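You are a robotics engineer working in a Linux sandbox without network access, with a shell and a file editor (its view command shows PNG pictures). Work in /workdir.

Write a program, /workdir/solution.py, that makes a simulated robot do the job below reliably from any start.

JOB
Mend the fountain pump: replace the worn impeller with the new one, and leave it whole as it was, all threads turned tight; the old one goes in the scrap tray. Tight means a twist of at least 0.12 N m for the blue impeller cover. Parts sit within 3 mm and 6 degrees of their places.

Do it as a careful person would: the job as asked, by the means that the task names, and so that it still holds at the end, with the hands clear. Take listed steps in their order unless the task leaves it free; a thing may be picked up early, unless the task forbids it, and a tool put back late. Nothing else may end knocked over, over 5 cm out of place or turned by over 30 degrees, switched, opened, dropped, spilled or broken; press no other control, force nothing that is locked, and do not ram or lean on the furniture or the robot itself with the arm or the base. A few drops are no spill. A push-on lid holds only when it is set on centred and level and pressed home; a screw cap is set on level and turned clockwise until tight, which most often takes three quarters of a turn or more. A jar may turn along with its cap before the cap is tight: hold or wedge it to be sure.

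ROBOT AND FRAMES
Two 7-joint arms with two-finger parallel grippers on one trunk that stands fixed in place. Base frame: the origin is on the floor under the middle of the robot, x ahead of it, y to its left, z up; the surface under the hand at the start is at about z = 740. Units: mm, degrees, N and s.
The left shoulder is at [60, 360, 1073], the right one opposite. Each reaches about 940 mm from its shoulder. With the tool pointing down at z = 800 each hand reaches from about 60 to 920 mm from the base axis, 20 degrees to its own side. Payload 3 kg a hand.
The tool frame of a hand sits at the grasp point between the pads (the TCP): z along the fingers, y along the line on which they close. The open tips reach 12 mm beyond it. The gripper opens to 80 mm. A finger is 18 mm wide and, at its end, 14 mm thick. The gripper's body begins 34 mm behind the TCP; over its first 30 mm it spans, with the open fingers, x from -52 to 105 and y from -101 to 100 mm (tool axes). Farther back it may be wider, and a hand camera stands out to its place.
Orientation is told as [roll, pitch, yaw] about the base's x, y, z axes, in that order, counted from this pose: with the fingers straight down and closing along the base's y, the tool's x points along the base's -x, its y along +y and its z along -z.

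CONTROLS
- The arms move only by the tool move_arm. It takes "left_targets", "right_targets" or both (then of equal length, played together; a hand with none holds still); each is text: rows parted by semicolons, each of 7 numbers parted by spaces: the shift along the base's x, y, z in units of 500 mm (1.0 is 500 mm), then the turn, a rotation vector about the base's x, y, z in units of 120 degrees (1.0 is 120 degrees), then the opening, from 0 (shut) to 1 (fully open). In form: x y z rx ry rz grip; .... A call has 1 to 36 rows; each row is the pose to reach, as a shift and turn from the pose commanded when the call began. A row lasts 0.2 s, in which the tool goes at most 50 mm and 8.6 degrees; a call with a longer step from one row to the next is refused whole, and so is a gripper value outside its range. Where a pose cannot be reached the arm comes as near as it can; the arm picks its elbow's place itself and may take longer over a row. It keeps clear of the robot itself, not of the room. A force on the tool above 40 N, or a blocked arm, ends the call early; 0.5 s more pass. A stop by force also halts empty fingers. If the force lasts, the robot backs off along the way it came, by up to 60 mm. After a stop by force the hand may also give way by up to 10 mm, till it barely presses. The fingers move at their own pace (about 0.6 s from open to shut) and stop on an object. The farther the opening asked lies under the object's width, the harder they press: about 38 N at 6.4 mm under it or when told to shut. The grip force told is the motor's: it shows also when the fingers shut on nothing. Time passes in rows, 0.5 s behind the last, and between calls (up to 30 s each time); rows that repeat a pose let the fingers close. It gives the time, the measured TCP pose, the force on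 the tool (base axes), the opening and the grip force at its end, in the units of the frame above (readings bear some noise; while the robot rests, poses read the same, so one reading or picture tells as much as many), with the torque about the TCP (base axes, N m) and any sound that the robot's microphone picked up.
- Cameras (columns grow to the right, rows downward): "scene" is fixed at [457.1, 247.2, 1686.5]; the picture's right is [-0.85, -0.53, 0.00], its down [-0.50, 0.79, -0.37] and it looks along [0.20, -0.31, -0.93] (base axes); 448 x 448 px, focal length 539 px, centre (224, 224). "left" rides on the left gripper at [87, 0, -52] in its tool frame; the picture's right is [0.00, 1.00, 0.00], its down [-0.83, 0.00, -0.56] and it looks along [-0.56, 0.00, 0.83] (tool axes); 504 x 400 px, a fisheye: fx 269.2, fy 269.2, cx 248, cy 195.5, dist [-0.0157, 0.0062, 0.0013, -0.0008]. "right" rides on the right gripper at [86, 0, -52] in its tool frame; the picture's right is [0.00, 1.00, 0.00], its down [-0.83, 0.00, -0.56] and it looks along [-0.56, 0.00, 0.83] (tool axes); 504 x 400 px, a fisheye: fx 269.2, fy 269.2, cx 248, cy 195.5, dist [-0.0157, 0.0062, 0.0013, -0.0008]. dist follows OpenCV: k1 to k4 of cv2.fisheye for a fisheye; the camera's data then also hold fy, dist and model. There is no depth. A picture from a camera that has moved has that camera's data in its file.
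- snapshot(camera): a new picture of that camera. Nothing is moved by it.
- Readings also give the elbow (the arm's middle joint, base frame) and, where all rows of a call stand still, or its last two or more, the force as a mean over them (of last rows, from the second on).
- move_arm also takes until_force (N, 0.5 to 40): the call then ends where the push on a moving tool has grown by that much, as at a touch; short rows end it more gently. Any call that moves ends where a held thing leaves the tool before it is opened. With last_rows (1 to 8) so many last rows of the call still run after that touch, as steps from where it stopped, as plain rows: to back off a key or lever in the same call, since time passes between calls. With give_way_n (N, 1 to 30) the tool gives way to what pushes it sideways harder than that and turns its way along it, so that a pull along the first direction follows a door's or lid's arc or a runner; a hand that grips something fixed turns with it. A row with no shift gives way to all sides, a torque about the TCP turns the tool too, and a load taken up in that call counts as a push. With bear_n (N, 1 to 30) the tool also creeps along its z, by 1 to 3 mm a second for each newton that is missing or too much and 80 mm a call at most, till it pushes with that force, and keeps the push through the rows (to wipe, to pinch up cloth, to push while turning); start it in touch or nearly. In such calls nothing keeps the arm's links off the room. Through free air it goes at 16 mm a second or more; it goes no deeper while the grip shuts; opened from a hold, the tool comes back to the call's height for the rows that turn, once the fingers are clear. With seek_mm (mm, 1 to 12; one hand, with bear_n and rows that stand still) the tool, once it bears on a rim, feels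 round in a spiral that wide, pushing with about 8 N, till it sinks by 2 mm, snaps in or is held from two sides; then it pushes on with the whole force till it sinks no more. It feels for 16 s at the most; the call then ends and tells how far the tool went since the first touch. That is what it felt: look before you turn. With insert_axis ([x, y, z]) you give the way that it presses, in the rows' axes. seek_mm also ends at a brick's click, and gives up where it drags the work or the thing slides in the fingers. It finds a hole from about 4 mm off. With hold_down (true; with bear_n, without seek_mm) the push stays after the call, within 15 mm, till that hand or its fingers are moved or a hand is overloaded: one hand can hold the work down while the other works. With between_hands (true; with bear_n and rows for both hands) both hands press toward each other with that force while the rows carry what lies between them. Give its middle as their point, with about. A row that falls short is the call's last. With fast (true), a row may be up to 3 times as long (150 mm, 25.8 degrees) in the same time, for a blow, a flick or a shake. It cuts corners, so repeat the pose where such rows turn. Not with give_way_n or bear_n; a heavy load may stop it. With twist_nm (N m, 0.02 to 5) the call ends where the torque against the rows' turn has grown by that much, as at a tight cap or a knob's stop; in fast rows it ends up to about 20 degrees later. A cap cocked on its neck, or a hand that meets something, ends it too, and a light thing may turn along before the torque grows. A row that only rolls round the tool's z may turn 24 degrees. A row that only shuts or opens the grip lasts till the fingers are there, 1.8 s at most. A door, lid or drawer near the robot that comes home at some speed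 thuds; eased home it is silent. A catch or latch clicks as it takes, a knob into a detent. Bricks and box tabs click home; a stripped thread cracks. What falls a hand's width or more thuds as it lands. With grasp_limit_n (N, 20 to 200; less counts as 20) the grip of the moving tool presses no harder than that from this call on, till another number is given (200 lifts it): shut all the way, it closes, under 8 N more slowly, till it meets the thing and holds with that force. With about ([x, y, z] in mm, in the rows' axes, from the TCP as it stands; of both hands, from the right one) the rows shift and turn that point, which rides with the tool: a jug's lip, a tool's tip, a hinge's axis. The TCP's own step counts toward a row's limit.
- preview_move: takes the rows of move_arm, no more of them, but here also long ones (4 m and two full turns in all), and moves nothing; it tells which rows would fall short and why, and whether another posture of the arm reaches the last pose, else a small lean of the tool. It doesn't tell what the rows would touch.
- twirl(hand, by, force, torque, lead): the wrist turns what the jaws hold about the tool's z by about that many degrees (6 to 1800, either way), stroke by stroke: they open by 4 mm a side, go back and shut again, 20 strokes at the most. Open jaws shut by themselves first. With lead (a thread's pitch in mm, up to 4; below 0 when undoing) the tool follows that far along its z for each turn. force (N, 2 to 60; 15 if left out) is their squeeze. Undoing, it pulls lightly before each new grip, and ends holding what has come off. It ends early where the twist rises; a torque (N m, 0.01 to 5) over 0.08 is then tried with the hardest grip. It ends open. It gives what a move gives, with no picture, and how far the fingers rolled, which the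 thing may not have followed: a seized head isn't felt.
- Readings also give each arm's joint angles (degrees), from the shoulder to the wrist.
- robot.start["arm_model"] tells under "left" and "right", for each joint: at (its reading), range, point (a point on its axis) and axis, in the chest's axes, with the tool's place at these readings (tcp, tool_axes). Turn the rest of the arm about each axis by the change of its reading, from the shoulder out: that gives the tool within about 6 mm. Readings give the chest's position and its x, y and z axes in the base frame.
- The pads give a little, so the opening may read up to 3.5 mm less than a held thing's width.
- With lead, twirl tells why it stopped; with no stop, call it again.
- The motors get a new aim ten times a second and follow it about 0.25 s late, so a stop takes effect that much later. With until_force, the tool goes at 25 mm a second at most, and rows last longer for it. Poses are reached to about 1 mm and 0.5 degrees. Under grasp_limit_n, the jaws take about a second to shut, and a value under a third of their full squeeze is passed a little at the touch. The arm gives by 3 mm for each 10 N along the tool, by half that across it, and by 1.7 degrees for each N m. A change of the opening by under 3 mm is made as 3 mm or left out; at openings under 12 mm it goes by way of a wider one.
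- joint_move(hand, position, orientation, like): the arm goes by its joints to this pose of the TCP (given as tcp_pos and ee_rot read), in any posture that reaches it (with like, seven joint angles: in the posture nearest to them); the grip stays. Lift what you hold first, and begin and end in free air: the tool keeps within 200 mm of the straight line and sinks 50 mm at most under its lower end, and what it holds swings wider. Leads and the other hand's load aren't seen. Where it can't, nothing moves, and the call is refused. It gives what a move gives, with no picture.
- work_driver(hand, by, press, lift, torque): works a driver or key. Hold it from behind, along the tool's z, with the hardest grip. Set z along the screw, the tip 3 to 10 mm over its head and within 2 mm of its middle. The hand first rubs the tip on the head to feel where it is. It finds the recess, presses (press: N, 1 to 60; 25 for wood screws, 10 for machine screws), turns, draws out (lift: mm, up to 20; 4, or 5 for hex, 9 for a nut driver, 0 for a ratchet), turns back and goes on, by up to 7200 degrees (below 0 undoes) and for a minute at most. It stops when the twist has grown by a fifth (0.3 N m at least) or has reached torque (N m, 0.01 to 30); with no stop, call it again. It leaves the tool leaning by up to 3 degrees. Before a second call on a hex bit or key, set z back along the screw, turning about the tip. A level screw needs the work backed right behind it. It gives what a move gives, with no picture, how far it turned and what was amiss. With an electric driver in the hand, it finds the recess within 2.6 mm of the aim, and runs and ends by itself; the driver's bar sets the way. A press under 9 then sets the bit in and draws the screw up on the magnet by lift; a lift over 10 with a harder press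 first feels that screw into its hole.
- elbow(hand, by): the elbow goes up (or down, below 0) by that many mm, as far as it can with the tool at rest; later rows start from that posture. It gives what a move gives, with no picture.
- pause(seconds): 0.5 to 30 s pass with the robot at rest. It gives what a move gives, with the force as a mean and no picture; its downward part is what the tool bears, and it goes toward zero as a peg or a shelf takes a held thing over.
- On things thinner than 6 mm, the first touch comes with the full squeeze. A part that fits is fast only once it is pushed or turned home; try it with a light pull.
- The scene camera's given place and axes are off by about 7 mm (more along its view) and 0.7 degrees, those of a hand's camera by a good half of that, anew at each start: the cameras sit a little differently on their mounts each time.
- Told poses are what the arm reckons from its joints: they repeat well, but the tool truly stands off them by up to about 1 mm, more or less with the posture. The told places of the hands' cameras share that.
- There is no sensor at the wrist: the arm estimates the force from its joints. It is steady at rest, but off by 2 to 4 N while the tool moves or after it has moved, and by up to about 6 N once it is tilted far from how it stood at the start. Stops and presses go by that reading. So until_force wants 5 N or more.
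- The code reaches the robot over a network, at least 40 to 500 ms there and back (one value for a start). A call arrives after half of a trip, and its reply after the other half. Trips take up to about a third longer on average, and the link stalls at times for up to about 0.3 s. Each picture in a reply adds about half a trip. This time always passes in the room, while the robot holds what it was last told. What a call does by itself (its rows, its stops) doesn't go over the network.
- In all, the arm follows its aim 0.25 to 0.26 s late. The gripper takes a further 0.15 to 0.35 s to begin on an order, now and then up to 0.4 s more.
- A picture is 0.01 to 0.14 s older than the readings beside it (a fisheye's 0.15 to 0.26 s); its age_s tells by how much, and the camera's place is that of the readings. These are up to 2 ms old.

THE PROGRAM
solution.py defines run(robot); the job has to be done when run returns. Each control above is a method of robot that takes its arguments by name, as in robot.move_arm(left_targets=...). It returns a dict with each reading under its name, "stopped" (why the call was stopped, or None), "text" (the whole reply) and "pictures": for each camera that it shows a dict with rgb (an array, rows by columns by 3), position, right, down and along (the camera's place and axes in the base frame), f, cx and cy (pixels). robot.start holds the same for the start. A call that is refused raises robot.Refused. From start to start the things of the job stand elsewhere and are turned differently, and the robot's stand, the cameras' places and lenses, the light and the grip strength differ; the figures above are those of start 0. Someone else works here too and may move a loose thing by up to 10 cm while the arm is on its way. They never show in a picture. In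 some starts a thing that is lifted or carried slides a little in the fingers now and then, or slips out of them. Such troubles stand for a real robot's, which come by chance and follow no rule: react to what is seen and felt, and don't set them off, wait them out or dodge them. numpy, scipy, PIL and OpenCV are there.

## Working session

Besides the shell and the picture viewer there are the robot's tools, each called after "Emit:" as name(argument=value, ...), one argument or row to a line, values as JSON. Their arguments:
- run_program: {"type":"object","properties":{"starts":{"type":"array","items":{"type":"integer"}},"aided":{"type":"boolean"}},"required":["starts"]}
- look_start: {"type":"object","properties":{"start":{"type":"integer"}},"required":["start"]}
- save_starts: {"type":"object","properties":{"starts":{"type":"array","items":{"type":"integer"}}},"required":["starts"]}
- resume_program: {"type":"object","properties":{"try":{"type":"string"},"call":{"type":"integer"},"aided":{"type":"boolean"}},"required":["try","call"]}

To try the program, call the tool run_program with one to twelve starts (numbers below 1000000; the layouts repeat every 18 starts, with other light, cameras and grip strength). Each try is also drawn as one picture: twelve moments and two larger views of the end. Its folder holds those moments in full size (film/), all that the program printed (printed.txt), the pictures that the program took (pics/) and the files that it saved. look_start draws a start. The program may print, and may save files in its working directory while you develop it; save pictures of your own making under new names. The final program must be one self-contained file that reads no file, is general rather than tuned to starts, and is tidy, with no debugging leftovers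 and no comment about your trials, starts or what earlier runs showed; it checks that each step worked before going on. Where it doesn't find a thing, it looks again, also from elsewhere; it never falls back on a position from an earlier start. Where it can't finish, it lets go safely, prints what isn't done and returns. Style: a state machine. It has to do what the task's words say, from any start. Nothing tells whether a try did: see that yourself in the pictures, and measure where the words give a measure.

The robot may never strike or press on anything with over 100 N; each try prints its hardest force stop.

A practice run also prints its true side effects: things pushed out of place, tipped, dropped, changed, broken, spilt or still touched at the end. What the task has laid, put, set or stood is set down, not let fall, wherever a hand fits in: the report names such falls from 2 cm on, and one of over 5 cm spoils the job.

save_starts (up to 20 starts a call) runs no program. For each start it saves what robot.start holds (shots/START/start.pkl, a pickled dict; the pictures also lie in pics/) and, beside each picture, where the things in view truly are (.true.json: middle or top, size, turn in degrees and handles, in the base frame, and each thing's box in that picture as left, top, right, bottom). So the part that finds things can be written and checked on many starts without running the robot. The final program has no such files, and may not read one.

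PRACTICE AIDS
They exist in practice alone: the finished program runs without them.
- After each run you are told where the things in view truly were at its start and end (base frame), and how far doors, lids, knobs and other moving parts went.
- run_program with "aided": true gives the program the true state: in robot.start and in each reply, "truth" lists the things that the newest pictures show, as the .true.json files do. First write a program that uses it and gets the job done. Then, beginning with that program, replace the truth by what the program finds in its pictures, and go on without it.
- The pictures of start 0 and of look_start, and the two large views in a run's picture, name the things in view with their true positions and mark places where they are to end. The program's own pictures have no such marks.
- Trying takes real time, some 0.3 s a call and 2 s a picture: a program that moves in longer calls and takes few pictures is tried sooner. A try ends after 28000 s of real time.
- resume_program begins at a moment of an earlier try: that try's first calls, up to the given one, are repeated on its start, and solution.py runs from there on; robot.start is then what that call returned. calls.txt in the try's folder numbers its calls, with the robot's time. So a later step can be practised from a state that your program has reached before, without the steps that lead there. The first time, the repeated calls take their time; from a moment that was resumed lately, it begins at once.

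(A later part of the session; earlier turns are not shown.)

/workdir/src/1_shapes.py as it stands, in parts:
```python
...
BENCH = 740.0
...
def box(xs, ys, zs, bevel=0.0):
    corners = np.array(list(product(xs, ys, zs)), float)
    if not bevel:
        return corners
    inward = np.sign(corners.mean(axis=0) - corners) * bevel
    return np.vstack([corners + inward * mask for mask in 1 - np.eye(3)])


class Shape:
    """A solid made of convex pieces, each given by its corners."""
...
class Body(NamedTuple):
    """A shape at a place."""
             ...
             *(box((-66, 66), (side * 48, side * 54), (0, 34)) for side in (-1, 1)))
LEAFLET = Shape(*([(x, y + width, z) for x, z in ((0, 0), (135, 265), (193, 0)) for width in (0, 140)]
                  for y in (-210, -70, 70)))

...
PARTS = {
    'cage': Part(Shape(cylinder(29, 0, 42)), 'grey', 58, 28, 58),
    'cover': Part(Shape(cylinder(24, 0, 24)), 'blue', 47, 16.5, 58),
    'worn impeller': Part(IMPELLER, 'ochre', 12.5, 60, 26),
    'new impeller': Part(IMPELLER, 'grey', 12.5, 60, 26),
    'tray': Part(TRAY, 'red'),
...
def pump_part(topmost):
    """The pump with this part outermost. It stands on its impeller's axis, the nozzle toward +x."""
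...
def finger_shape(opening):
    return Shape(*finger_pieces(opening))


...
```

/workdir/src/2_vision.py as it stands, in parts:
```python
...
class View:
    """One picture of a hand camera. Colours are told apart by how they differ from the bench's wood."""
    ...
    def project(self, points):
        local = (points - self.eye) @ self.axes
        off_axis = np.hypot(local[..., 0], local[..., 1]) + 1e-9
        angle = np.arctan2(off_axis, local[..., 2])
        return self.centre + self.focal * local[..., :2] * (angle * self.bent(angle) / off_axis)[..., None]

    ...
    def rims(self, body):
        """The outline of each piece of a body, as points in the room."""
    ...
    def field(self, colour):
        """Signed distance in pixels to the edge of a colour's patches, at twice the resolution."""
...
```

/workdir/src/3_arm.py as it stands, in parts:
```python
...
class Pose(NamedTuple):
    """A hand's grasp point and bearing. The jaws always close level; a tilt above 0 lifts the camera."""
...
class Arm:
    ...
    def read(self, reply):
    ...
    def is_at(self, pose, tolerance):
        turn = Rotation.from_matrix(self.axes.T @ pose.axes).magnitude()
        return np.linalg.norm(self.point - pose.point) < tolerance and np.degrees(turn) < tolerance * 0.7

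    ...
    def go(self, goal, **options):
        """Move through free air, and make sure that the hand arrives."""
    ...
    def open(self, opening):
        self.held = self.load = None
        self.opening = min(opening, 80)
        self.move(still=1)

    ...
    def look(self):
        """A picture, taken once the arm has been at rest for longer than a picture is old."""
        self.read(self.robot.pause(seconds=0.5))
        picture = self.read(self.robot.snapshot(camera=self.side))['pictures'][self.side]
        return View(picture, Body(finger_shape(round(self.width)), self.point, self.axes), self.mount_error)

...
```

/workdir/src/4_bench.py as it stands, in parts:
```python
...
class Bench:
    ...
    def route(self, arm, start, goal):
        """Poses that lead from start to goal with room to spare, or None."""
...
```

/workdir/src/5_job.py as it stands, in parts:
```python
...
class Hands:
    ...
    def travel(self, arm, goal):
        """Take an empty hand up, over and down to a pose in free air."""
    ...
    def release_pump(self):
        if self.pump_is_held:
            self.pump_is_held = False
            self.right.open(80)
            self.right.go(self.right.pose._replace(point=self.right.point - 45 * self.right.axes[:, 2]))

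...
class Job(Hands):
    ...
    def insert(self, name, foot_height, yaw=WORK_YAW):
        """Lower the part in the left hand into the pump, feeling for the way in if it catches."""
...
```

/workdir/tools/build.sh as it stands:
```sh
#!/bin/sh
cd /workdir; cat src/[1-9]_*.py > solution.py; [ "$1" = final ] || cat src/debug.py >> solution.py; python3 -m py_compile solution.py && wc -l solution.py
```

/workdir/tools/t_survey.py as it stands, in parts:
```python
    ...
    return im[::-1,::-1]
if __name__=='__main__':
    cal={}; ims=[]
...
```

```bash
cd /workdir; cat src/5_job.py src/debug.py
```

```text
# ---------------------------------------------------------------- handling

CARRY = 10              # how high a thing is carried over the bench
WORK_PLACE = (480, 40)  # where both hands get at the pump best
WORK_YAW = -90.0        # there the nozzle points at the right hand
STROKE = 46             # how far to either side the left wrist may roll beside the right hand
TIGHT = 0.12


def spots_near(wish, radius, spacing=25):
    """Places on the bench, the nearest first."""
    offsets = np.arange(-(radius // spacing), radius // spacing + 1) * spacing
    spots = [np.array([wish[0] + dx, wish[1] + dy, BENCH]) for dx, dy in product(offsets, offsets)]
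    return sorted((spot for spot in spots if spot[0] > 385 and apart(spot, wish) <= radius),
                  key=lambda spot: apart(spot, wish))


def placing(load, foot, yaw):
    """The pose of a hand that stands its load upright on this point."""
    axis = load.axes[:, 2]
    pose = Pose(foot, yaw, wrapped(180 - np.degrees(np.arctan2(axis[0], axis[2]))))
    return pose._replace(point=foot - pose.axes @ load.origin)


def gripped(body, pose):
    """A body in the tool frame of a hand at this pose."""
    return Body(body.shape, (body.origin - pose.point) @ pose.axes, pose.axes.T @ body.axes)


def holding_pose(pump):
    """The right hand reaches in low from the nozzle's end and grips the pump's sides."""
    return Pose(pump.to_world(np.array([58.0, 0.0, 41.0])), wrapped(yaw_of(pump)), 71.0)


class Hands:
    """Looking for things, picking them up, carrying them and setting them down."""

    def __init__(self, robot):
        self.left, self.right = Arm(robot, 'left'), Arm(robot, 'right')
        self.bench = Bench((self.left, self.right))
        self.things = self.bench.things
        self.pump_is_held = False

    def calibrate(self, arm):
        """Find how the camera sits on its mount, from the fingers seen against bare wood."""
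        for y in (250, 330, 170):
            self.travel(arm, Pose(np.array([450.0, y * arm.sign, TRAVEL + 40]), 0.0, 35.0))
            view = arm.look()
            sight, fingers = Sight(view, 'grey'), view.fingers
            match = best(fit([sight], lambda error: fingers._replace(origin=fingers.to_world(-error)), guess, 8)
                         for guess in product((-6, 6), (0,), (-6, 6)))
            if match.quality > 0.55:
                arm.mount_error = arm.mount_error + match.values
                return
        raise Setback(f'the {arm.side} camera does not show its fingers clearly')

    def travel(self, arm, goal):
        """Take an empty hand up, over and down to a pose in free air."""
        self.make_way_for(arm)
        start = arm.pose.at_height(max(arm.pose.point[2], TRAVEL))
        if apart(arm.point, goal.point) < 25 and abs(arm.pose.yaw - goal.yaw) + abs(arm.pose.tilt - goal.tilt) < 10:
            route = [goal]
        else:
            route = self.bench.route(arm, start, goal.at_height(max(goal.point[2], TRAVEL)))
            if not route:
                raise Setback(f'there is no free way for the {arm.side} hand')
            route = [start, *route, goal]
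        for pose in route:
            if not arm.is_at(pose, 1.5):
                arm.go(pose)

    def make_way_for(self, arm):
        other = self.right if arm is self.left else self.left
        if arm is self.right:
            self.release_pump()
        if not (other is self.right and self.pump_is_held):
            self.withdraw(other)

    def withdraw(self, arm):
        if arm.sign * arm.point[1] < 240 or arm.point[2] < TRAVEL:
            start = arm.pose.at_height(max(arm.pose.point[2], TRAVEL))
            for pose in [start, *(self.bench.route(arm, start, arm.rest) or [arm.rest])]:
                arm.go(pose)

    def release_pump(self):
        if self.pump_is_held:
            self.pump_is_held = False
            self.right.open(80)
            self.right.go(self.right.pose._replace(point=self.right.point - 45 * self.right.axes[:, 2]))

    def search(self, *names):
        """Look over the bench from one place after another till all these things are found."""
        outlooks = [(self.left, 600, 130, 0), (self.right, 600, -130, 0), (self.left, 700, 260, -25),
                    (self.right, 700, -260, 25), (self.left, 470, 200, 0), (self.right, 470, -200, 0),
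                    (self.left, 600, -40, -60), (self.left, 480, 100, -150), (self.right, 480, -100, 150)]
        views = []
        for arm, x, y, yaw in outlooks:
            self.release_pump()
            arm.open(80)
            self.travel(arm, Pose(np.array([x, y, BENCH + 290]), yaw, 10.0))
            views.append(arm.look())
            if len(views) > 1 and all([name in self.things or self.bench.update(views[-2:], name) for name in names]):
                return
        raise Setback('cannot find the ' + ', '.join(name for name in names if name not in self.things))

    def opening_for(self, name):
        return min(80, self.bench.part(name).width + 34)

    def grasp_at(self, name, yaw, tilt):
        body, part = self.things[name], self.bench.part(name)
        pose = Pose(body.to_world(part.grip * UP), yaw, tilt)
        return pose._replace(point=pose.point - 4 * (pose.axes[:, 2] + body.axes[:, 2]))

    def choose_grasp(self, name, arms, yaw_wished, destination=None):
        """The most upright grasp that has room and reach, also at the destination if one is given."""
        body, opening = self.things[name], self.opening_for(name)
        if tilt_of(body) < 45:
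            bearings = product(range(-210, 211, 15), (0, -10, 10, -20, 20, -30, 30))
        else:
            bearings = product(wrapped(yaw_of(body)) + np.array([-360, -180, 0, 180, 360]), range(-25, 61, 5))
        options = []
        for (yaw, tilt), arm in product(bearings, arms):
            grasp = self.grasp_at(name, yaw, tilt)
            load = gripped(body, grasp)
            ends = [grasp]
            if destination:
                ends.append(placing(load, destination.origin, yaw + wrapped(yaw_of(destination) - yaw_of(body))))
            upright = placing(load, np.array([*WORK_PLACE, BENCH]), 0.0)
            if all(arm.within_reach(end) for end in ends) and -36 < upright.tilt < 70:
                cost = abs(tilt) + abs(upright.tilt) + abs(ends[-1].yaw - yaw_wished) / 15 + 25 * arms.index(arm)
                options.append((cost, arm, ends, load))
        ranked = []
        for cost, arm, ends, load in sorted(options, key=lambda option: option[0]):
            if len(ranked) > 5 and cost > ranked[5][0]:
                break
            room = self.grasp_room(arm, name, ends, opening, load)
            if room > 2:
                ranked = sorted(ranked + [(cost + 3 * max(0, 16 - room), arm, ends)], key=lambda option: option[0])
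        for _, arm, ends in ranked:
            self.make_way_for(arm)
            above = [end.at_height(max(TRAVEL, end.point[2])) for end in ends]
            if arm.can_follow(arm.pose.at_height(max(TRAVEL, arm.point[2])), above[0], *ends):
                return arm, ends[0]
        return None, None

    def grasp_room(self, arm, name, ends, opening, load):
        """The least gap round a hand that comes down on a thing, and later lets go of it."""
        idle = [other.side for other in (self.left, self.right) if not (other is self.right and self.pump_is_held)]
        room = min(self.bench.room(arm, end.raised(height), opening, [name, *idle])
                   for end in ends for height in (0, 25, LOOK))
        own = Body(hand_shape(round(opening)), np.zeros(3), np.eye(3)).gap(load)
        return min(room, 2 * own)

    def pick(self, name, arms, yaw_wished=WORK_YAW, destination=None):
        """Grip a loose thing, looking at it till the last moment. Returns the arm that holds it."""
        for _ in range(5):
            if name not in self.things:
                self.search(name)
            arm, grasp = self.choose_grasp(name, arms, yaw_wished, destination)
            if not arm and self.pump_is_held:
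                self.release_pump()
                continue
            if not arm:
                raise Setback(f'no hand can get at the {name}')
            arm.opening = self.opening_for(name)
            self.travel(arm, grasp.raised(LOOK))
            if self.close_in(arm, name, grasp) and arm.shut(self.bench.part(name).width):
                body = self.things.pop(name)
                across = arm.axes[:, 1] * (arm.axes[:, 1] @ (arm.point - body.to_world(self.bench.part(name).grip * UP)))
                arm.take_load(name, body._replace(origin=body.origin + across))
                return arm
            arm.open(self.opening_for(name))
            arm.go(arm.pose.at_height(grasp.point[2] + LOOK))
        raise Setback(f'could not get hold of the {name}')

    def close_in(self, arm, name, grasp):
        """Come down from over a grasp in stages. False if the thing is no longer as it was."""
        for height in (22, 0, None):
            before = self.things[name]
            if not self.bench.update([arm.look()], name):
                return False
            after = self.things[name]
            if apart(after.origin, before.origin) > 15 or after.axes[:, 2] @ before.axes[:, 2] < 0.95:
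                return False
            grasp = self.grasp_at(name, grasp.yaw, grasp.tilt)
            if apart(grasp.point, arm.point) > 1.2:
                arm.move(grasp.at_height(arm.pose.point[2]), step=5)
            if height is not None and not arm.feel_to(grasp.raised(height), force=8, step=4):
                return False
        return True

    def check_load(self, arm):
        """See how the load has shifted or swung between the fingers."""
        load, colour = arm.load, self.bench.part(arm.held).colour

        def place(values):
            swing = turned(0, values[2])
            origin = arm.point + arm.axes @ (swing @ load.origin + (values[0], 0, values[1]))
            return Body(load.shape, origin, arm.axes @ swing @ load.axes)

        sights = self.bench.sights([arm.look()], arm.held, colour)
        match = best(fit(sights, place, (0, drop, swing), (5, 8, 8)) for drop, swing in ((0, 0), (6, 0), (0, -15), (0, 15)))
        if match.quality > GOOD:
            arm.take_load(arm.held, match.body)
        return match

    def lift(self, arm, height=CARRY):
        arm.go(arm.pose.raised(height), step=8)

    def carry(self, arm, goal, height=CARRY):
        """Take the load to over its goal: round what is in the way, or else over it."""
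        for lift in (height, 80, 115):
            level = BENCH + lift
            ends = [pose.raised(level - self.lowest(arm, pose)) for pose in (arm.pose, goal)]
            if abs(goal.tilt - arm.pose.tilt) > 12:
                ends = [pose.at_height(max(BENCH + 95, pose.point[2])) for pose in ends]
            ends[0] = ends[0].at_height(max(ends[0].point[2], arm.pose.point[2] - 2))
            route = self.bench.route(arm, *ends)
            if route:
                for pose in [ends[0], *route]:
                    if not arm.is_at(pose, 2.5):
                        arm.go(pose, step=25, turn=7)
                return
        raise Setback(f'there is no free way for the {arm.held}')

    @staticmethod
    def lowest(arm, pose):
        load = arm.load_at(pose)
        return load.origin[2] if arm.held == 'pump' else load.to_world(load.shape.points)[:, 2].min()

    def set_down(self, arm, goal):
        """Lower the load till it bears, let go and lift the hand off it."""
        name = arm.held
        if arm.point[2] > goal.point[2] + 18:
            arm.go(goal.raised(14), step=20)
        arm.feel_to(goal.raised(-4))
        body = arm.load_at()
        body = Body(body.shape, np.array([*body.origin[:2], BENCH]), turned(yaw_of(body)))
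        arm.open(self.bench.part(name).width + 22)
        self.things[name] = body
        arm.go(arm.pose.raised(LOOK), step=20)

    def free_place(self, arm, wish, yaws, room=25):
        """A pose near the wished place where the load can be stood with room around it."""
        for least, spot, yaw in product((room, 8), spots_near(wish, 200), yaws):
            goal = placing(arm.load, spot, yaw)
            opening = min(80, arm.width + 34)
            if (arm.within_reach(goal) and self.bench.room(arm, goal, opening) > least
                    and arm.can_follow(goal.raised(30), goal)):
                return goal
        raise Setback(f'there is no place to put the {arm.held}')

    def park(self, arm, wish, yaws):
        name = arm.held
        goal = self.free_place(arm, wish, yaws)
        self.carry(arm, goal)
        self.check_load(arm)
        self.set_down(arm, placing(arm.load, arm.load_at(goal).origin, goal.yaw))
        self.bench.update([arm.look()], name)


# ---------------------------------------------------------------- the job

class Job(Hands):
    """The states of the repair. Each checks its own work and returns the next one."""

    def survey(self):
        for arm in (self.left, self.right):
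            self.calibrate(arm)
        self.search('leaflet', 'pump', 'tray', 'new impeller')
        self.home = None
        return self.bring_pump

    def bring_pump(self):
        if 'pump' not in self.things:
            self.search('pump')
        self.shift_pump(self.work_place())
        return self.take_off_cage

    def work_place(self):
        for spot in spots_near(WORK_PLACE, 150):
            pump = Body(self.bench.part('pump').shape, spot, turned(WORK_YAW))
            hold = holding_pose(pump)
            if self.bench.room(self.right, hold, 80, ['pump', 'left'], pump) > 20:
                return pump
        raise Setback('there is no room to work on the pump')

    def shift_pump(self, destination):
        arm = self.pick('pump', [self.left, self.right], WORK_YAW, destination)
        if self.home is None:
            self.home = arm.load_at()
        yaw = arm.pose.yaw + wrapped(yaw_of(destination) - yaw_of(arm.load_at()))
        goal = placing(arm.load, destination.origin, yaw)
        self.lift(arm, CARRY + 2)
        self.check_load(arm)
        self.carry(arm, goal)
        self.set_down(arm, goal)
        if not self.bench.update([arm.look()], 'pump') or apart(self.things['pump'].origin, destination.origin) > 15:
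            raise Setback('the pump did not arrive')

    def hold_pump(self):
        """Grip the pump's body with the right hand, unless it does so already."""
        if self.pump_is_held:
            return
        hold = holding_pose(self.things['pump'])
        self.right.opening = 80
        self.travel(self.right, hold.raised(LOOK))
        if not self.right.feel_to(hold, force=9, step=4) or not self.right.shut(58):
            self.right.open(80)
            raise Setback('the right hand missed the pump')
        self.pump_is_held = True

    def measure_pump(self):
        """Look at the pump from two sides. Tells how far the part on top is from its seat."""
        arm, views = self.left, []
        arm.opening = 80
        for side in (-1, 1):
            self.travel(arm, Pose(self.things['pump'].origin + (TRAVEL - BENCH - 15) * UP, WORK_YAW + 40 * side))
            views.append(arm.look())
        if not self.bench.update(views, 'pump'):
            raise Setback('the pump is not where it was')
        pump, name = self.things['pump'], self.bench.stack[-1] if self.bench.stack else None
        if name == 'cover':
            sights = [Sight(view, 'blue', [view.fingers]) for view in views]
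            match = fit(sights, lambda foot: Body(PARTS[name].shape, foot, np.eye(3)), pump.origin + 58 * UP, 5)
            if match.quality < GOOD:
                raise Setback('the cover is not on the pump')
            self.things['pump'] = pump._replace(origin=np.array([*match.values[:2], BENCH]))
            return match.values[2] - BENCH - 58

    def on_pump(self, name, yaw=WORK_YAW):
        """The grasp of a part that sits in the pump."""
        return Pose(self.things['pump'].origin + (PARTS[name].seat + PARTS[name].grip) * UP, yaw)

    def grip_on_pump(self, name, yaw=WORK_YAW, force=200):
        arm, grasp = self.left, self.on_pump(name, yaw)
        arm.opening = min(80, PARTS[name].width + 22)
        arm.go(grasp.at_height(arm.pose.point[2]))
        arm.go(grasp.raised(30))
        if not arm.feel_to(grasp, force=8, step=4) or not arm.shut(PARTS[name].width, force):
            raise Setback(f'the fingers missed the {name}')

    def take_away(self, name, lifted, wish):
        """Lift a part that has come free off the pump, and stand it on the bench."""
        arm, pump = self.left, self.things['pump']
        arm.take_load(name, Body(PARTS[name].shape, arm.point - PARTS[name].grip * UP, turned(arm.pose.yaw)))
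        self.bench.restack(self.bench.stack[:-1])
        arm.go(arm.pose.raised(BENCH + 102 - arm.load_at().origin[2]), step=12)
        arm.go(Pose(arm.pose.point + (0, 100, 0), WORK_YAW + 40), step=25)
        self.check_load(arm)
        self.park(arm, pump.origin + (*wish, 0), (-50, -20, -90))

    def take_off_cage(self):
        self.hold_pump()
        self.measure_pump()
        self.grip_on_pump('cage')
        arm = self.left
        for _ in range(14):
            arm.move(arm.pose.raised(2), step=1)
            if arm.point[2] > self.on_pump('cage').point[2] + 4 and arm.force[2] > -6:
                break
        else:
            raise Setback('the cage does not come off')
        self.take_away('cage', 0, (-60, 230))
        return self.take_off_cover

    def regrip_pump(self):
        self.right.open(66)
        self.right.shut(58)

    def take_off_cover(self):
        self.hold_pump()
        self.regrip_pump()
        self.measure_pump()
        arm = self.left
        self.grip_on_pump('cover', WORK_YAW - STROKE)
        for stroke in range(1, 16):
            grasp = arm.pose
            arm.move(grasp._replace(yaw=WORK_YAW + STROKE), turn=16)
            if stroke >= 6 and arm.feel_to(arm.pose.raised(14), force=7):
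                break
            arm.open(58)
            arm.go(self.on_pump('cover', WORK_YAW - STROKE).raised(min(0.7 * stroke, 4.5)), turn=8)
            if not arm.shut(47):
                raise Setback('the fingers missed the cover')
        else:
            raise Setback('the cover does not come off')
        self.take_away('cover', 0, (-50, 125))
        return self.take_out_worn

    def take_out_worn(self):
        self.hold_pump()
        self.measure_pump()
        self.grip_on_pump('worn impeller')
        self.take_away('worn impeller', 0, (60, 190))
        return self.put_in_new

    def fetch(self, name):
        """Get a part into the left hand, upright, beside the pump."""
        beside = self.things['pump'].origin + (50, 115, 0)
        for _ in range(5):
            arm = self.pick(name, [self.left, self.right], -50)
            self.lift(arm)
            if arm is self.left and abs(placing(arm.load, beside, 0).tilt) < 6:
                if apart(arm.point, beside) > 130:
                    self.carry(arm, self.free_place(arm, beside, (-50, -20, -90)))
                self.check_load(arm)
                if abs(placing(arm.load, beside, 0).tilt) < 8:
                    return
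            self.park(arm, beside, (-50, -20, -90, 0, 45, 90, -135, 180, -180))
        raise Setback(f'could not get a straight hold of the {name}')

    def insert(self, name, foot_height, yaw=WORK_YAW):
        """Lower the part in the left hand into the pump, feeling for the way in if it catches."""
        arm = self.left
        goal = placing(arm.load, self.things['pump'].origin + foot_height * UP, yaw)
        above = goal.raised(102 - foot_height if name != 'new impeller' else 84 - foot_height)
        arm.go(arm.pose.at_height(above.point[2]), step=25)
        arm.go(above, step=25, still=1)
        if apart(arm.point, above.point) > 0.5:
            arm.adopt_measured_pose()
            arm.move(above, still=1)
        arm.feel_to(goal.raised(-3))
        if arm.point[2] > goal.point[2] + 4:
            arm.move(still=1, bear_n=8, seek_mm=6, insert_axis=[0, 0, -1])
        if arm.point[2] > goal.point[2] + 3.5:
            raise Setback(f'the {name} does not go in')
        self.bench.restack(self.bench.stack + [name])

    def put_in_new(self):
        self.hold_pump()
        self.measure_pump()
        self.fetch('new impeller')
        self.insert('new impeller', 26)
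        self.left.open(30)
        self.left.go(self.left.pose.raised(LOOK), step=20)
        return self.put_on_cover

    def put_on_cover(self):
        self.hold_pump()
        self.measure_pump()
        self.fetch('cover')
        self.insert('cover', 63, WORK_YAW + STROKE)
        return self.tighten_cover

    def tighten_cover(self):
        arm = self.left
        arm.held = arm.load = None
        for stroke in range(1, 12):
            goal = arm.pose._replace(yaw=WORK_YAW - STROKE).raised(-0.8)
            stopped = arm.move(goal, turn=6, twist_nm=0.35, grasp_limit_n=25)
            arm.open(58)
            arm.go(self.on_pump('cover', WORK_YAW + STROKE + 4).raised(max(0, 4.5 - 0.7 * stroke)))
            arm.move(arm.pose._replace(yaw=WORK_YAW + STROKE))
            if not arm.shut(47, 25):
                raise Setback('the fingers missed the cover')
            if stopped or stroke > 4:
                twists = [arm.twist]
                for _ in range(5):
                    arm.move(arm.pose._replace(yaw=arm.pose.yaw - 1), still=1)
                    twists.append(arm.twist)
                print('twists', stroke, stopped, np.round(twists, 2))
                if max(twists) - twists[0] > 0.35 and stroke > 6:
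                    break
        arm.open(66)
        arm.go(arm.pose.raised(LOOK))
        print('cover height', self.measure_pump())
        return self.put_on_cage

    def put_on_cage(self):
        arm = self.left
        self.fetch('cage')
        arm.sounds.clear()
        self.insert('cage', 60)
        for force in (14, 22, 30):
            if not any('snap' in sound for sound in arm.sounds):
                arm.move(still=7, bear_n=force)
        print(arm.sounds)
        arm.open(80)
        arm.go(arm.pose.raised(LOOK))
        return self.scrap_worn

    def scrap_worn(self):
        name = 'worn impeller'
        self.release_pump()
        arm = self.pick(name, [self.right], 0)
        self.lift(arm)
        goal = placing(arm.load, self.things['tray'].origin + 4 * UP, 0.0)
        self.carry(arm, goal, 46)
        self.set_down(arm, goal)
        arm.look()
        return self.return_pump

    def return_pump(self):
        self.shift_pump(self.home._replace(origin=np.array([*self.home.origin[:2], BENCH])))
        return None


def run(robot):
    job = Job(robot)
    state = job.survey
    while state:
        print('==', state.__name__)
        state = state()
    for arm in (job.left, job.right):
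        job.withdraw(arm)


# ================= development harness (not part of the final program)
import pickle as _pk, traceback as _tb, sys as _sys
np.set_printoptions(precision=1, suppress=True, linewidth=200)
_N = {'pump': 'fountain pump', 'cage': 'grey strainer cage', 'cover': 'blue impeller cover', 'tray': 'scrap tray'}
_LOG = []
class _Spy:
    def __init__(s, robot):
        s.r = robot; s.start = robot.start; s.Refused = robot.Refused; s.truth = {}; s.t = 0; s.n = 0; s.fresh = {}
        s.note(robot.start)
    def note(s, r):
        tr = r.get('truth') or []
        if isinstance(tr, dict): tr = tr.get('things', [])
        s.fresh = {t['name']: t for t in tr if 'centre' in t}; s.truth.update(s.fresh); s.t = r.get('t', s.t)
    def __getattr__(s, k):
        def call(**kw):
            r = getattr(s.r, k)(**kw); s.note(r); s.n += k != 'preview_move'
            h = 'right' if 'right_targets' in kw else 'left'
            if k == 'move_arm':
                rows = kw[h + '_targets'].split(';'); o = {a: b for a, b in kw.items() if 'targets' not in a}
                heard = [l for l in r['text'].split('\n') if l.startswith('heard') or 'first touch' in l]
                print(f"   .{s.n} t{s.t:.0f} {h[0]} {len(rows)}r {r[h+'_tcp_pos']} {r[h+'_ee_rot']} w{r[h+'_grip_width']} F{r.get(h+'_mean force', r[h+'_contact_force'])} T{r[h+'_torque'][2]} {o or ''} {(r['stopped'] or '')[:100]} {heard or ''}")
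            if k == 'preview_move' and 'short' in r['text']: print('   .preview', r['text'][:160])
            return r
        return call
def _err(name, body):
    t = _SPY.truth.get(_N.get(name, name))
    if t is None or body is None: return 'no truth'
    mid = {'pump': np.array([22.5, 0, 44.]), 'leaflet': np.array([96.5, 0, 133.])}.get(name, body.shape.middle)
    e = body.to_world(mid) - t['centre']
    dy = wrapped(yaw_of(body) - t['yaw']) if name == 'pump' else 0
    return f"err {e} yaw {dy:.1f} tilt {tilt_of(body):.0f}/{t['tilt']} true {t['centre']}" + ('' if t['name'] in _SPY.fresh else ' STALE')
_look = Arm.look
def _look2(s):
    v = _look(s); v.id = len(_LOG)
    _LOG.append(dict(side=s.side, picture={k: x for k, x in v.picture.items() if k != 'rgb'}, png=cv2.imencode('.png', v.picture['rgb'])[1], point=s.point, axes=s.axes, width=s.width, mount=s.mount_error, truth=dict(_SPY.truth), fresh=list(_SPY.fresh),
                     held=s.held, load=s.load and (s.load.origin, s.load.axes), stack=list(_JOB.bench.stack), things={n: (b.origin, b.axes) for n, b in _JOB.things.items()},
                     hands=[(a.side, a.point, a.axes, a.width) for a in _JOB.bench.arms], caller=_sys._getframe(1).f_code.co_name, n=_SPY.n))
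    return v
Arm.look = _look2
_fit = fit; _last = []
def fit(*a, **k):
    m = _fit(*a, **k); _last.append(m); return m
_update = Bench.update
def _update2(s, views, name):
    _last.clear(); ok = _update(s, views, name)
    print(f"  see {name} v{[v.id for v in views]} q{best(_last).quality:.2f} n{len(_last)} {'' if ok else 'NOT FOUND'}", _err(name, s.things.get(name) or best(_last).body))
    return ok
Bench.update = _update2
_check = Hands.check_load
def _check2(s, arm, *a, **k):
    before = arm.load; m = _check(s, arm, *a, **k)
    print(f"  load {arm.held} v{len(_LOG)-1} q{m.quality:.2f} d{m.values}", _err(arm.held, m.body))
    return m
Hands.check_load = _check2
_init = Hands.__init__
def _init2(s, robot):
    global _JOB
    _init(s, robot); _JOB = s
Hands.__init__ = _init2
_run = run
def run(robot):
    global _SPY
    _SPY = _Spy(robot)
    try: _run(_SPY)
    except Exception: print('CRASH', _tb.format_exc()[-900:])
    _pk.dump(_LOG, open('views.pkl', 'wb'))
    print('mounts', _JOB.left.mount_error, _JOB.right.mount_error)
    print(('.' * 99 + '\n') * 0)
```

```bash
cd /workdir; python3 - <<'E'
p='src/3_arm.py'; s=open(p).read()
s=s.replace("picture = self.read(self.robot.snapshot(camera=self.side))['pictures'][self.side]","picture = self.robot.snapshot(camera=self.side)['pictures'][self.side]")
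open(p,'w').write(s)
E
tools/build.sh
```

```text
1183 solution.py
```

Emit:
run_program(
  starts=[1],
  aided=true,
)

```text
start 1: the program ran to its end; ended at 79 s after 54 calls; force stops 0; side effects: none; picture: runs/019_start1/film.png
truly, at the start (base frame, mm): fountain pump middle [689.0, 45.0, 784.0], turned -109.0 degrees; new impeller middle [799.0, 18.0, 773.0], turned 10.0 degrees; blue impeller cover middle [696.0, 66.0, 810.0], turned -109.0 degrees; grey strainer cage middle [696.0, 66.0, 819.0], turned -109.0 degrees; scrap tray top [760.0, -235.0, 744.0], turned -90.0 degrees; scrap tray middle [760.0, -235.0, 757.0], turned -90.0 degrees
truly, at the end (base frame, mm): fountain pump middle [689.0, 45.0, 784.0], turned -109.0 degrees; new impeller middle [799.0, 18.0, 773.0], turned 10.0 degrees; blue impeller cover middle [696.0, 66.0, 810.0], turned -109.0 degrees; grey strainer cage middle [696.0, 66.0, 819.0], turned -109.0 degrees; scrap tray top [760.0, -235.0, 744.0], turned -90.0 degrees; scrap tray middle [760.0, -235.0, 757.0], turned -90.0 degrees
42 l 6r [470.2, 199.8, 1029.6] [0.3, 9.9, 0.0] w80.0 F[-2.1, -0.9, 0.7] T0.07   
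  see leaflet v[5, 6] q0.32 n2 NOT FOUND err [-3.7 -2.2  0. ] yaw 0.0 tilt 0/0 true [984.0, 65.0, 873.0] STALE
   .33 t44 r 2r [699.8, -260.0, 1030.0] [0.1, 9.9, 25.0] w80.0 F[0.45, -0.11, -0.42] T0.1   
   .34 t45 l 1r [470.2, 199.8, 1029.6] [0.3, 9.9, 0.0] w80.0 F[-2.08, -0.88, 0.64] T0.07   
   .35 t47 l 5r [420.2, 379.7, 999.6] [-0.1, 0.1, -0.2] w80.0 F[-1.6, 1.7, -1.0] T0.01   
   .36 t49 r 6r [469.4, -200.2, 1029.2] [-0.2, 9.7, -0.2] w80.0 F[1.0, -0.5, -1.3] T0.33   
  see leaflet v[6, 7] q0.23 n1 NOT FOUND err [-5.2 -1.7  0. ] yaw 0.0 tilt 0/0 true [984.0, 65.0, 873.0] STALE
   .39 t52 l 2r [420.5, 379.8, 999.9] [0.1, 0.2, -0.2] w80.0 F[-2.88, -1.35, -1.35] T0.09   
   .40 t53 r 1r [469.7, -200.3, 1029.6] [-0.2, 9.9, 0.0] w80.0 F[0.83, 0.19, -0.47] T0.2   
   .41 t55 r 5r [420.0, -380.5, 999.6] [0.2, 0.0, 0.2] w80.0 F[1.3, 0.1, -1.1] T0.03   
   .42 t58 l 11r [600.5, -40.2, 1030.2] [0.1, 10.1, -60.1] w80.0 F[-1.5, 0.7, 0.7] T0.03   
  see leaflet v[7, 8] q0.29 n2 NOT FOUND err [-1.5 -0.9  0. ] yaw 0.0 tilt 0/0 true [984.0, 65.0, 873.0]
   .45 t61 l 2r [600.2, -40.0, 1029.7] [0.1, 9.9, -59.9] w80.0 F[-0.95, 0.71, -0.24] T0.12   
   .46 t64 l 12r [480.1, 100.1, 1029.7] [0.1, 10.1, -150.3] w80.0 F[-1.4, -0.9, 0.4] T0.19   
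  see leaflet v[8, 9] q0.34 n3 NOT FOUND err [-0.7  2.8  0. ] yaw 0.0 tilt 0/0 true [984.0, 65.0, 873.0] STALE
   .49 t67 r 2r [419.7, -380.3, 1000.0] [0.2, 0.0, 0.2] w80.0 F[-0.45, 0.05, -1.7] T-0.12   
   .50 t68 l 1r [480.2, 99.8, 1030.0] [0.1, 10.1, -150.1] w80.0 F[-1.83, -0.85, 0.62] T0.21   
   .51 t72 l 19r [419.9, 380.0, 999.6] [0.1, 0.0, 0.2] w80.0 F[-2.6, -0.8, -2.1] T0.01   
   .52 t77 r 19r [479.7, -99.8, 1030.2] [0.3, 10.0, 150.1] w80.0 F[-0.8, 0.2, -1.5] T-0.02   
  see leaflet v[9, 10] q0.26 n2 NOT FOUND err [-788.3   21.2    0. ] yaw 0.0 tilt 0/0 true [984.0, 65.0, 873.0] STALE
CRASH Traceback (most recent call last):
  File "solution.py", line 1179, in run
    try: _run(_SPY)
         ~~~~^^^^^^
  File "solution.py", line 1111, in run
    state = state()
  File "solution.py", line 877, in survey
    self.search('leaflet', 'pump', 'tray', 'new impeller')
    ~~~~~~~~~~~^^^^^^^^^^^^^^^^^^^^^^^^^^^^^^^^^^^^^^^^^^^
  File "solution.py", line 711, in search
    raise Setback('cannot find the ' + ', '.join(name for name in names if name not in self.things))
<run_path>.Setback: cannot find the leaflet

mounts [ 6.5  0.3 -6.6] [ 4.4 -3.7 -0.8]
```

```bash
cd /workdir; grep -v '^   \.' runs/019_start1/printed.txt | head -30; cat tools/t_survey.py | head -50; cat > tools/vw.py <<'E'
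"""load views.pkl of a run"""
import sys, pickle, glob, cv2, numpy as np
sys.path.insert(0, '/workdir')
src = ''.join(open(f).read() for f in sorted(glob.glob('/workdir/src/[1-9]_*.py')))
exec(compile(src, 'src', 'exec'))
np.set_printoptions(precision=1, suppress=True, linewidth=200)
NAMES = {'pump': 'fountain pump', 'cage': 'grey strainer cage', 'cover': 'blue impeller cover', 'tray': 'scrap tray'}
def load(run):
    return pickle.load(open(glob.glob(f'/workdir/runs/{run}*/views.pkl')[0], 'rb'))
def mkview(e, mount=None):
    p = dict(e['picture']); p['rgb'] = cv2.imdecode(e['png'], 1)
    return View(p, Body(finger_shape(round(e['width'])), e['point'], e['axes']), e['mount'] if mount is None else mount)
def part_of(e, name):
    return pump_part(e['stack'][-1] if e['stack'] else None) if name == 'pump' else PARTS[name]
def bodies(e):
    b = {n: Body(part_of(e, n).shape, *oa) for n, oa in e['things'].items()}
    if e['load']:
        o, a = e['load']; b['load'] = Body(part_of(e, e['held']).shape, e['point'] + e['axes'] @ o, e['axes'] @ a)
    return b
def draw(view, bs, colour=None, scale=2):
    im = cv2.resize(view.picture['rgb'], None, fx=scale, fy=scale, interpolation=cv2.INTER_CUBIC)
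    if colour:
        m = cv2.resize((view.field(colour) < 0).astype(np.uint8), im.shape[1::-1], interpolation=cv2.INTER_NEAREST)
        cv2.drawContours(im, cv2.findContours(m, cv2.RETR_LIST, cv2.CHAIN_APPROX_NONE)[0], -1, (255, 0, 255), 1)
    for b in bs:
        for rim in view.rims(b):
            cv2.polylines(im, [np.round((view.project(rim) + .5) * scale * 16 - 8).astype(np.int32)], True, (0, 255, 0), 1, cv2.LINE_AA, 4)
    return im
def sheet(ims, cols, out, labels=None):
    ims = [i.copy() for i in ims]
    for k, i in enumerate(ims):
        if labels: cv2.putText(i, str(labels[k]), (5, 22), 0, 0.7, (255, 255, 0), 2)
    while len(ims) % cols: ims.append(np.zeros_like(ims[0]))
    cv2.imwrite(out, np.vstack([np.hstack(ims[r:r + cols]) for r in range(0, len(ims), cols)])[..., ::-1])
if __name__ == '__main__':
    log = load(sys.argv[1]); colour = sys.argv[2] if sys.argv[2] != '-' else None; scale = float(sys.argv[3])
    ids = [int(a) for a in sys.argv[4:]] or range(len(log))
    ims = []
    for i in ids:
        e = log[i]; v = mkview(e); nxt = log[min(i + 1, len(log) - 1)]
        ims.append(draw(v, [v.fingers, *bodies(e).values()], colour, scale))
    sheet(ims, max(1, min(len(ims), int(2050 / 504 / scale))), '/workdir/view/v.png', [f"{i} {log[i]['caller']}" for i in ids])
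E
cat > /tmp/a.py <<'E'
import sys; sys.path.insert(0,'/workdir/tools')
from vw import *
log=load('019_start1'); ims=[]
for i in range(2,10):
    e=log[i]; v=mkview(e)
    b=Body(LEAFLET,np.array([984-96.5,65,740.]),np.eye(3))
    ims.append(draw(v,[v.fingers,b,*bodies(e).values()],'grey',1))
sheet(ims,4,'/workdir/view/v.png')
E
python3 /tmp/a.py
```

```text
== survey
  see leaflet v[2, 3] q0.42 n2 NOT FOUND err [-3.5 -1.2  0. ] yaw 0.0 tilt 0/0 true [984.0, 65.0, 873.0] STALE
  see pump v[2, 3] q0.66 n24  err [-0.9  1.4 -5. ] yaw 2.0 tilt 0/0 true [689.0, 45.0, 784.0]
  see tray v[2, 3] q0.77 n12  err [-1.7  0.6  0. ] yaw 0.0 tilt 0/0 true [760.0, -235.0, 757.0]
  see new impeller v[2, 3] q0.66 n21  err [-2.5  1.4  0. ] yaw 0.0 tilt 0/0 true [799.0, 18.0, 773.0]
  see leaflet v[3, 4] q0.44 n2 NOT FOUND err [-3.4 -0.5  0. ] yaw 0.0 tilt 0/0 true [984.0, 65.0, 873.0]
  see leaflet v[4, 5] q0.41 n2 NOT FOUND err [-2.9 -0.6  0. ] yaw 0.0 tilt 0/0 true [984.0, 65.0, 873.0]
  see leaflet v[5, 6] q0.32 n2 NOT FOUND err [-3.7 -2.2  0. ] yaw 0.0 tilt 0/0 true [984.0, 65.0, 873.0] STALE
  see leaflet v[6, 7] q0.23 n1 NOT FOUND err [-5.2 -1.7  0. ] yaw 0.0 tilt 0/0 true [984.0, 65.0, 873.0] STALE
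  see leaflet v[7, 8] q0.29 n2 NOT FOUND err [-1.5 -0.9  0. ] yaw 0.0 tilt 0/0 true [984.0, 65.0, 873.0]
  see leaflet v[8, 9] q0.34 n3 NOT FOUND err [-0.7  2.8  0. ] yaw 0.0 tilt 0/0 true [984.0, 65.0, 873.0] STALE
  see leaflet v[9, 10] q0.26 n2 NOT FOUND err [-788.3   21.2    0. ] yaw 0.0 tilt 0/0 true [984.0, 65.0, 873.0] STALE
CRASH Traceback (most recent call last):
  File "solution.py", line 1179, in run
    try: _run(_SPY)
         ~~~~^^^^^^
  File "solution.py", line 1111, in run
    state = state()
  File "solution.py", line 877, in survey
    self.search('leaflet', 'pump', 'tray', 'new impeller')
    ~~~~~~~~~~~^^^^^^^^^^^^^^^^^^^^^^^^^^^^^^^^^^^^^^^^^^^
  File "solution.py", line 711, in search
    raise Setback('cannot find the ' + ', '.join(name for name in names if name not in self.things))
<run_path>.Setback: cannot find the leaflet

mounts [ 6.5  0.3 -6.6] [ 4.4 -3.7 -0.8]

import sys,pickle,json,time
exec(open('src/1_shapes.py').read()+open('src/2_vision.py').read())
np.set_printoptions(precision=1,suppress=True,linewidth=200)
R0=np.diag([-1.,1.,-1.])
def fingers(r,h): return Body(finger_shape(round(r[h+'_grip_width'])),np.array(r[h+'_tcp_pos']),Rotation.from_euler('xyz',r[h+'_ee_rot'],degrees=True).as_matrix()@R0)
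def calib(view):
    f=view.fingers; s=Sight(view,'grey')
    ms=[fit([s],lambda v:f._replace(origin=f.origin-f.axes@v),(x,0,z),8) for x,z in ((0,0),(7,0),(-7,0),(0,7),(0,-7))]
    return max(ms,key=lambda m:m.quality)
def draw(view,bodies,k=2):
    im=cv2.resize(view.picture['rgb'],None,fx=k,fy=k,interpolation=cv2.INTER_CUBIC)
    im[cv2.resize(view.blind.astype(np.uint8),None,fx=k,fy=k)>0]//=2
    s=Sight(view,'grey')
    for b in bodies:
        for u,v in view.project(s.outline(b)[0]): cv2.circle(im,(int(u*k+k/2),int(v*k+k/2)),1,(0,255,0),-1)
    return im[::-1,::-1]
if __name__=='__main__':
    cal={}; ims=[]
    for s in range(8):
        L=pickle.load(open(f'runs/017_start{s}/fingers.pkl','rb'))
        for k in (0,4):
            out=[]
            for h,r,c in L[k:k+3]:
                t=time.time(); v=View(c,fingers(r,h),np.zeros(3)); t1=time.time(); m=calib(v); out.append((m.values,round(m.quality,2)))
                if r[h+'_grip_width']>70:
                    cal[s,h]=m.values
                    if s in(2,6): ims.append(draw(v,[m.body],3)[:520,100:1412])
            print(s,h,out,round(t1-t,2),round(time.time()-t1,2))
    pickle.dump(cal,open('view/cal.pkl','wb')); print(np.mean(list(cal.values()),0))
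    cv2.imwrite('view/m1.png',np.vstack(ims[1:])[...,::-1])
```

View /workdir/view/v.png

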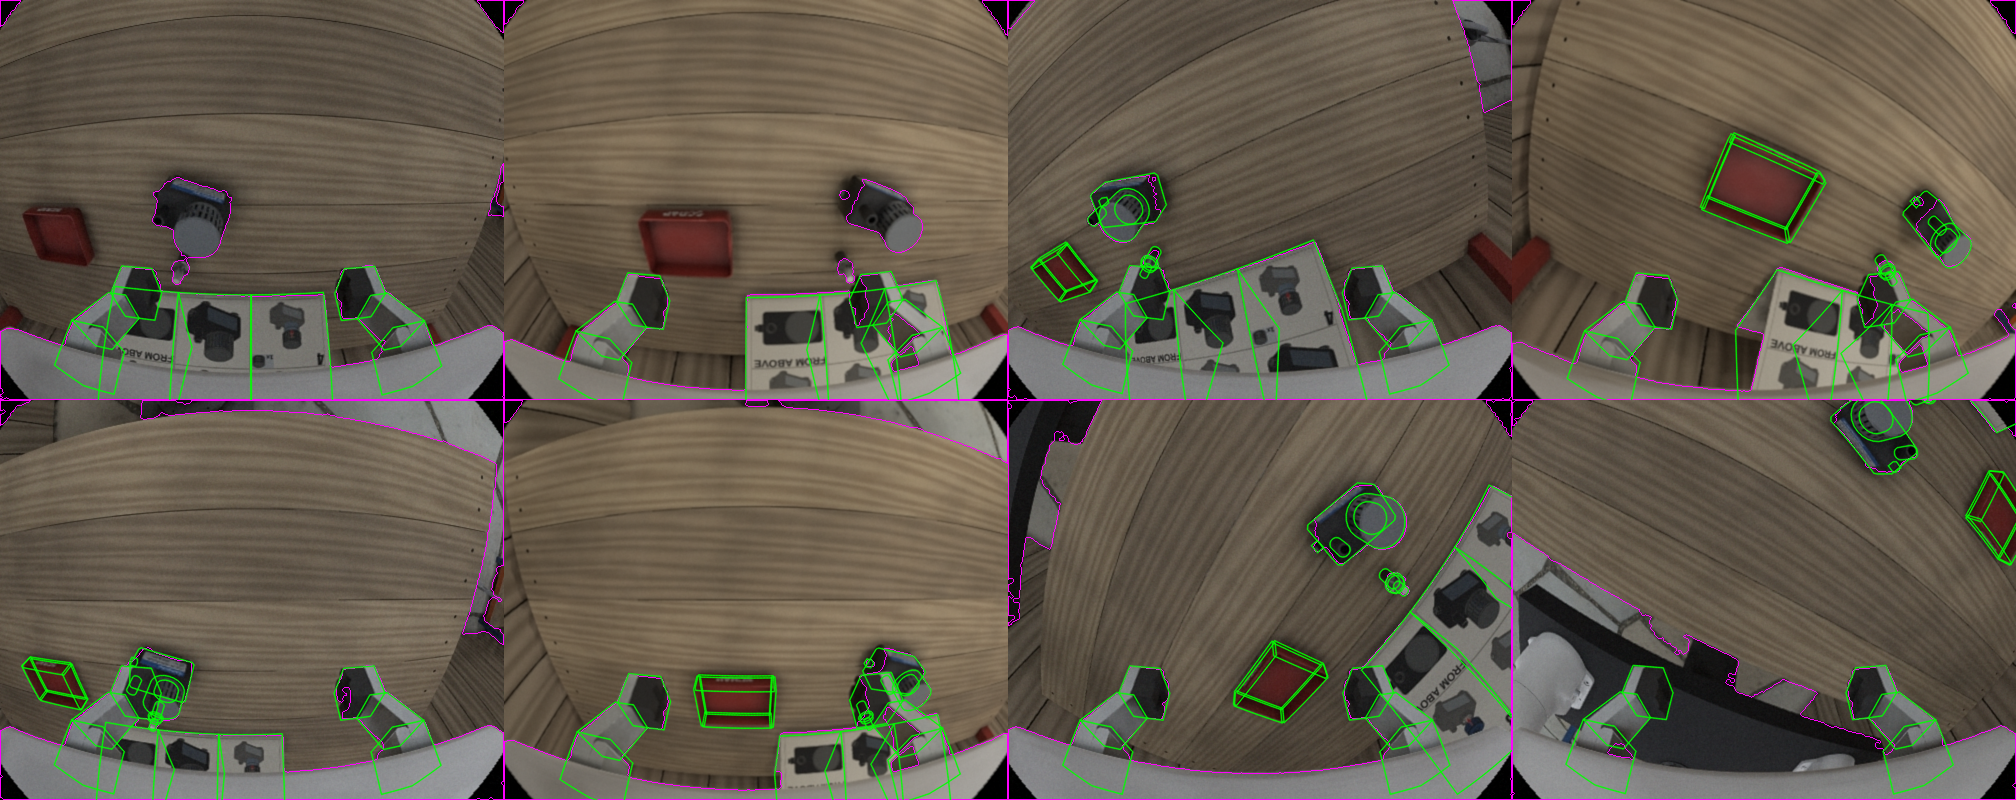

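```bash
cd /workdir; python3 - <<'E'
p='src/1_shapes.py'; s=open(p).read()
s=s.replace("""LEAFLET = Shape(*([(x, y + width, z) for x, z in ((0, 0), (135, 265), (193, 0)) for width in (0, 140)]
                  for y in (-210, -70, 70)))""","""LEAFLET = Shape(*(np.vstack([box((x, x + 4), (y, y + 140), (z,)) for x, z in ((0, 0), (135, 265))])
                  for y in (-210, -70, 70)))""")
open(p,'w').write(s)
p='src/5_job.py'; s=open(p).read()
a=s.index("        outlooks = [(self.left, 600"); b=s.index("            if len(views) > 1 and all(")
s=s[:a]+"""        outlooks = [(self.left, 560, 130, 0, -15), (self.right, 560, -130, 0, -15), (self.left, 700, 260, -25, 0),
                    (self.right, 700, -260, 25, 0), (self.left, 470, 200, 0, 10), (self.right, 470, -200, 0, 10),
                    (self.left, 600, -40, -60, 0), (self.left, 480, 100, -150, 0), (self.right, 480, -100, 150, 0)]
        views = []
        for arm, x, y, yaw, tilt in outlooks:
            self.release_pump()
            arm.opening = 80
            self.travel(arm, Pose(np.array([x, y, BENCH + 290]), yaw, tilt))
            views.append(arm.look())
"""+s[b:]
s=s.replace("""            for pose in [start, *(self.bench.route(arm, start, arm.rest) or [arm.rest])]:
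                arm.go(pose)""","""            for pose in [start, *(self.bench.route(arm, start, arm.rest) or [arm.rest])]:
                if not arm.is_at(pose, 1.5):
                    arm.go(pose)""")
open(p,'w').write(s)
p='src/debug.py'; s=open(p).read()
s=s.replace("np.array([22.5, 0, 44.])","np.array([22.5, 0, 49.])")
s=s.replace("""    print(('.' * 99 + '\\n') * 0)""","""    print('\\n' * _PAD)
_PAD = 0""")
open(p,'w').write(s)
E
tools/build.sh
```

```text
1185 solution.py
```

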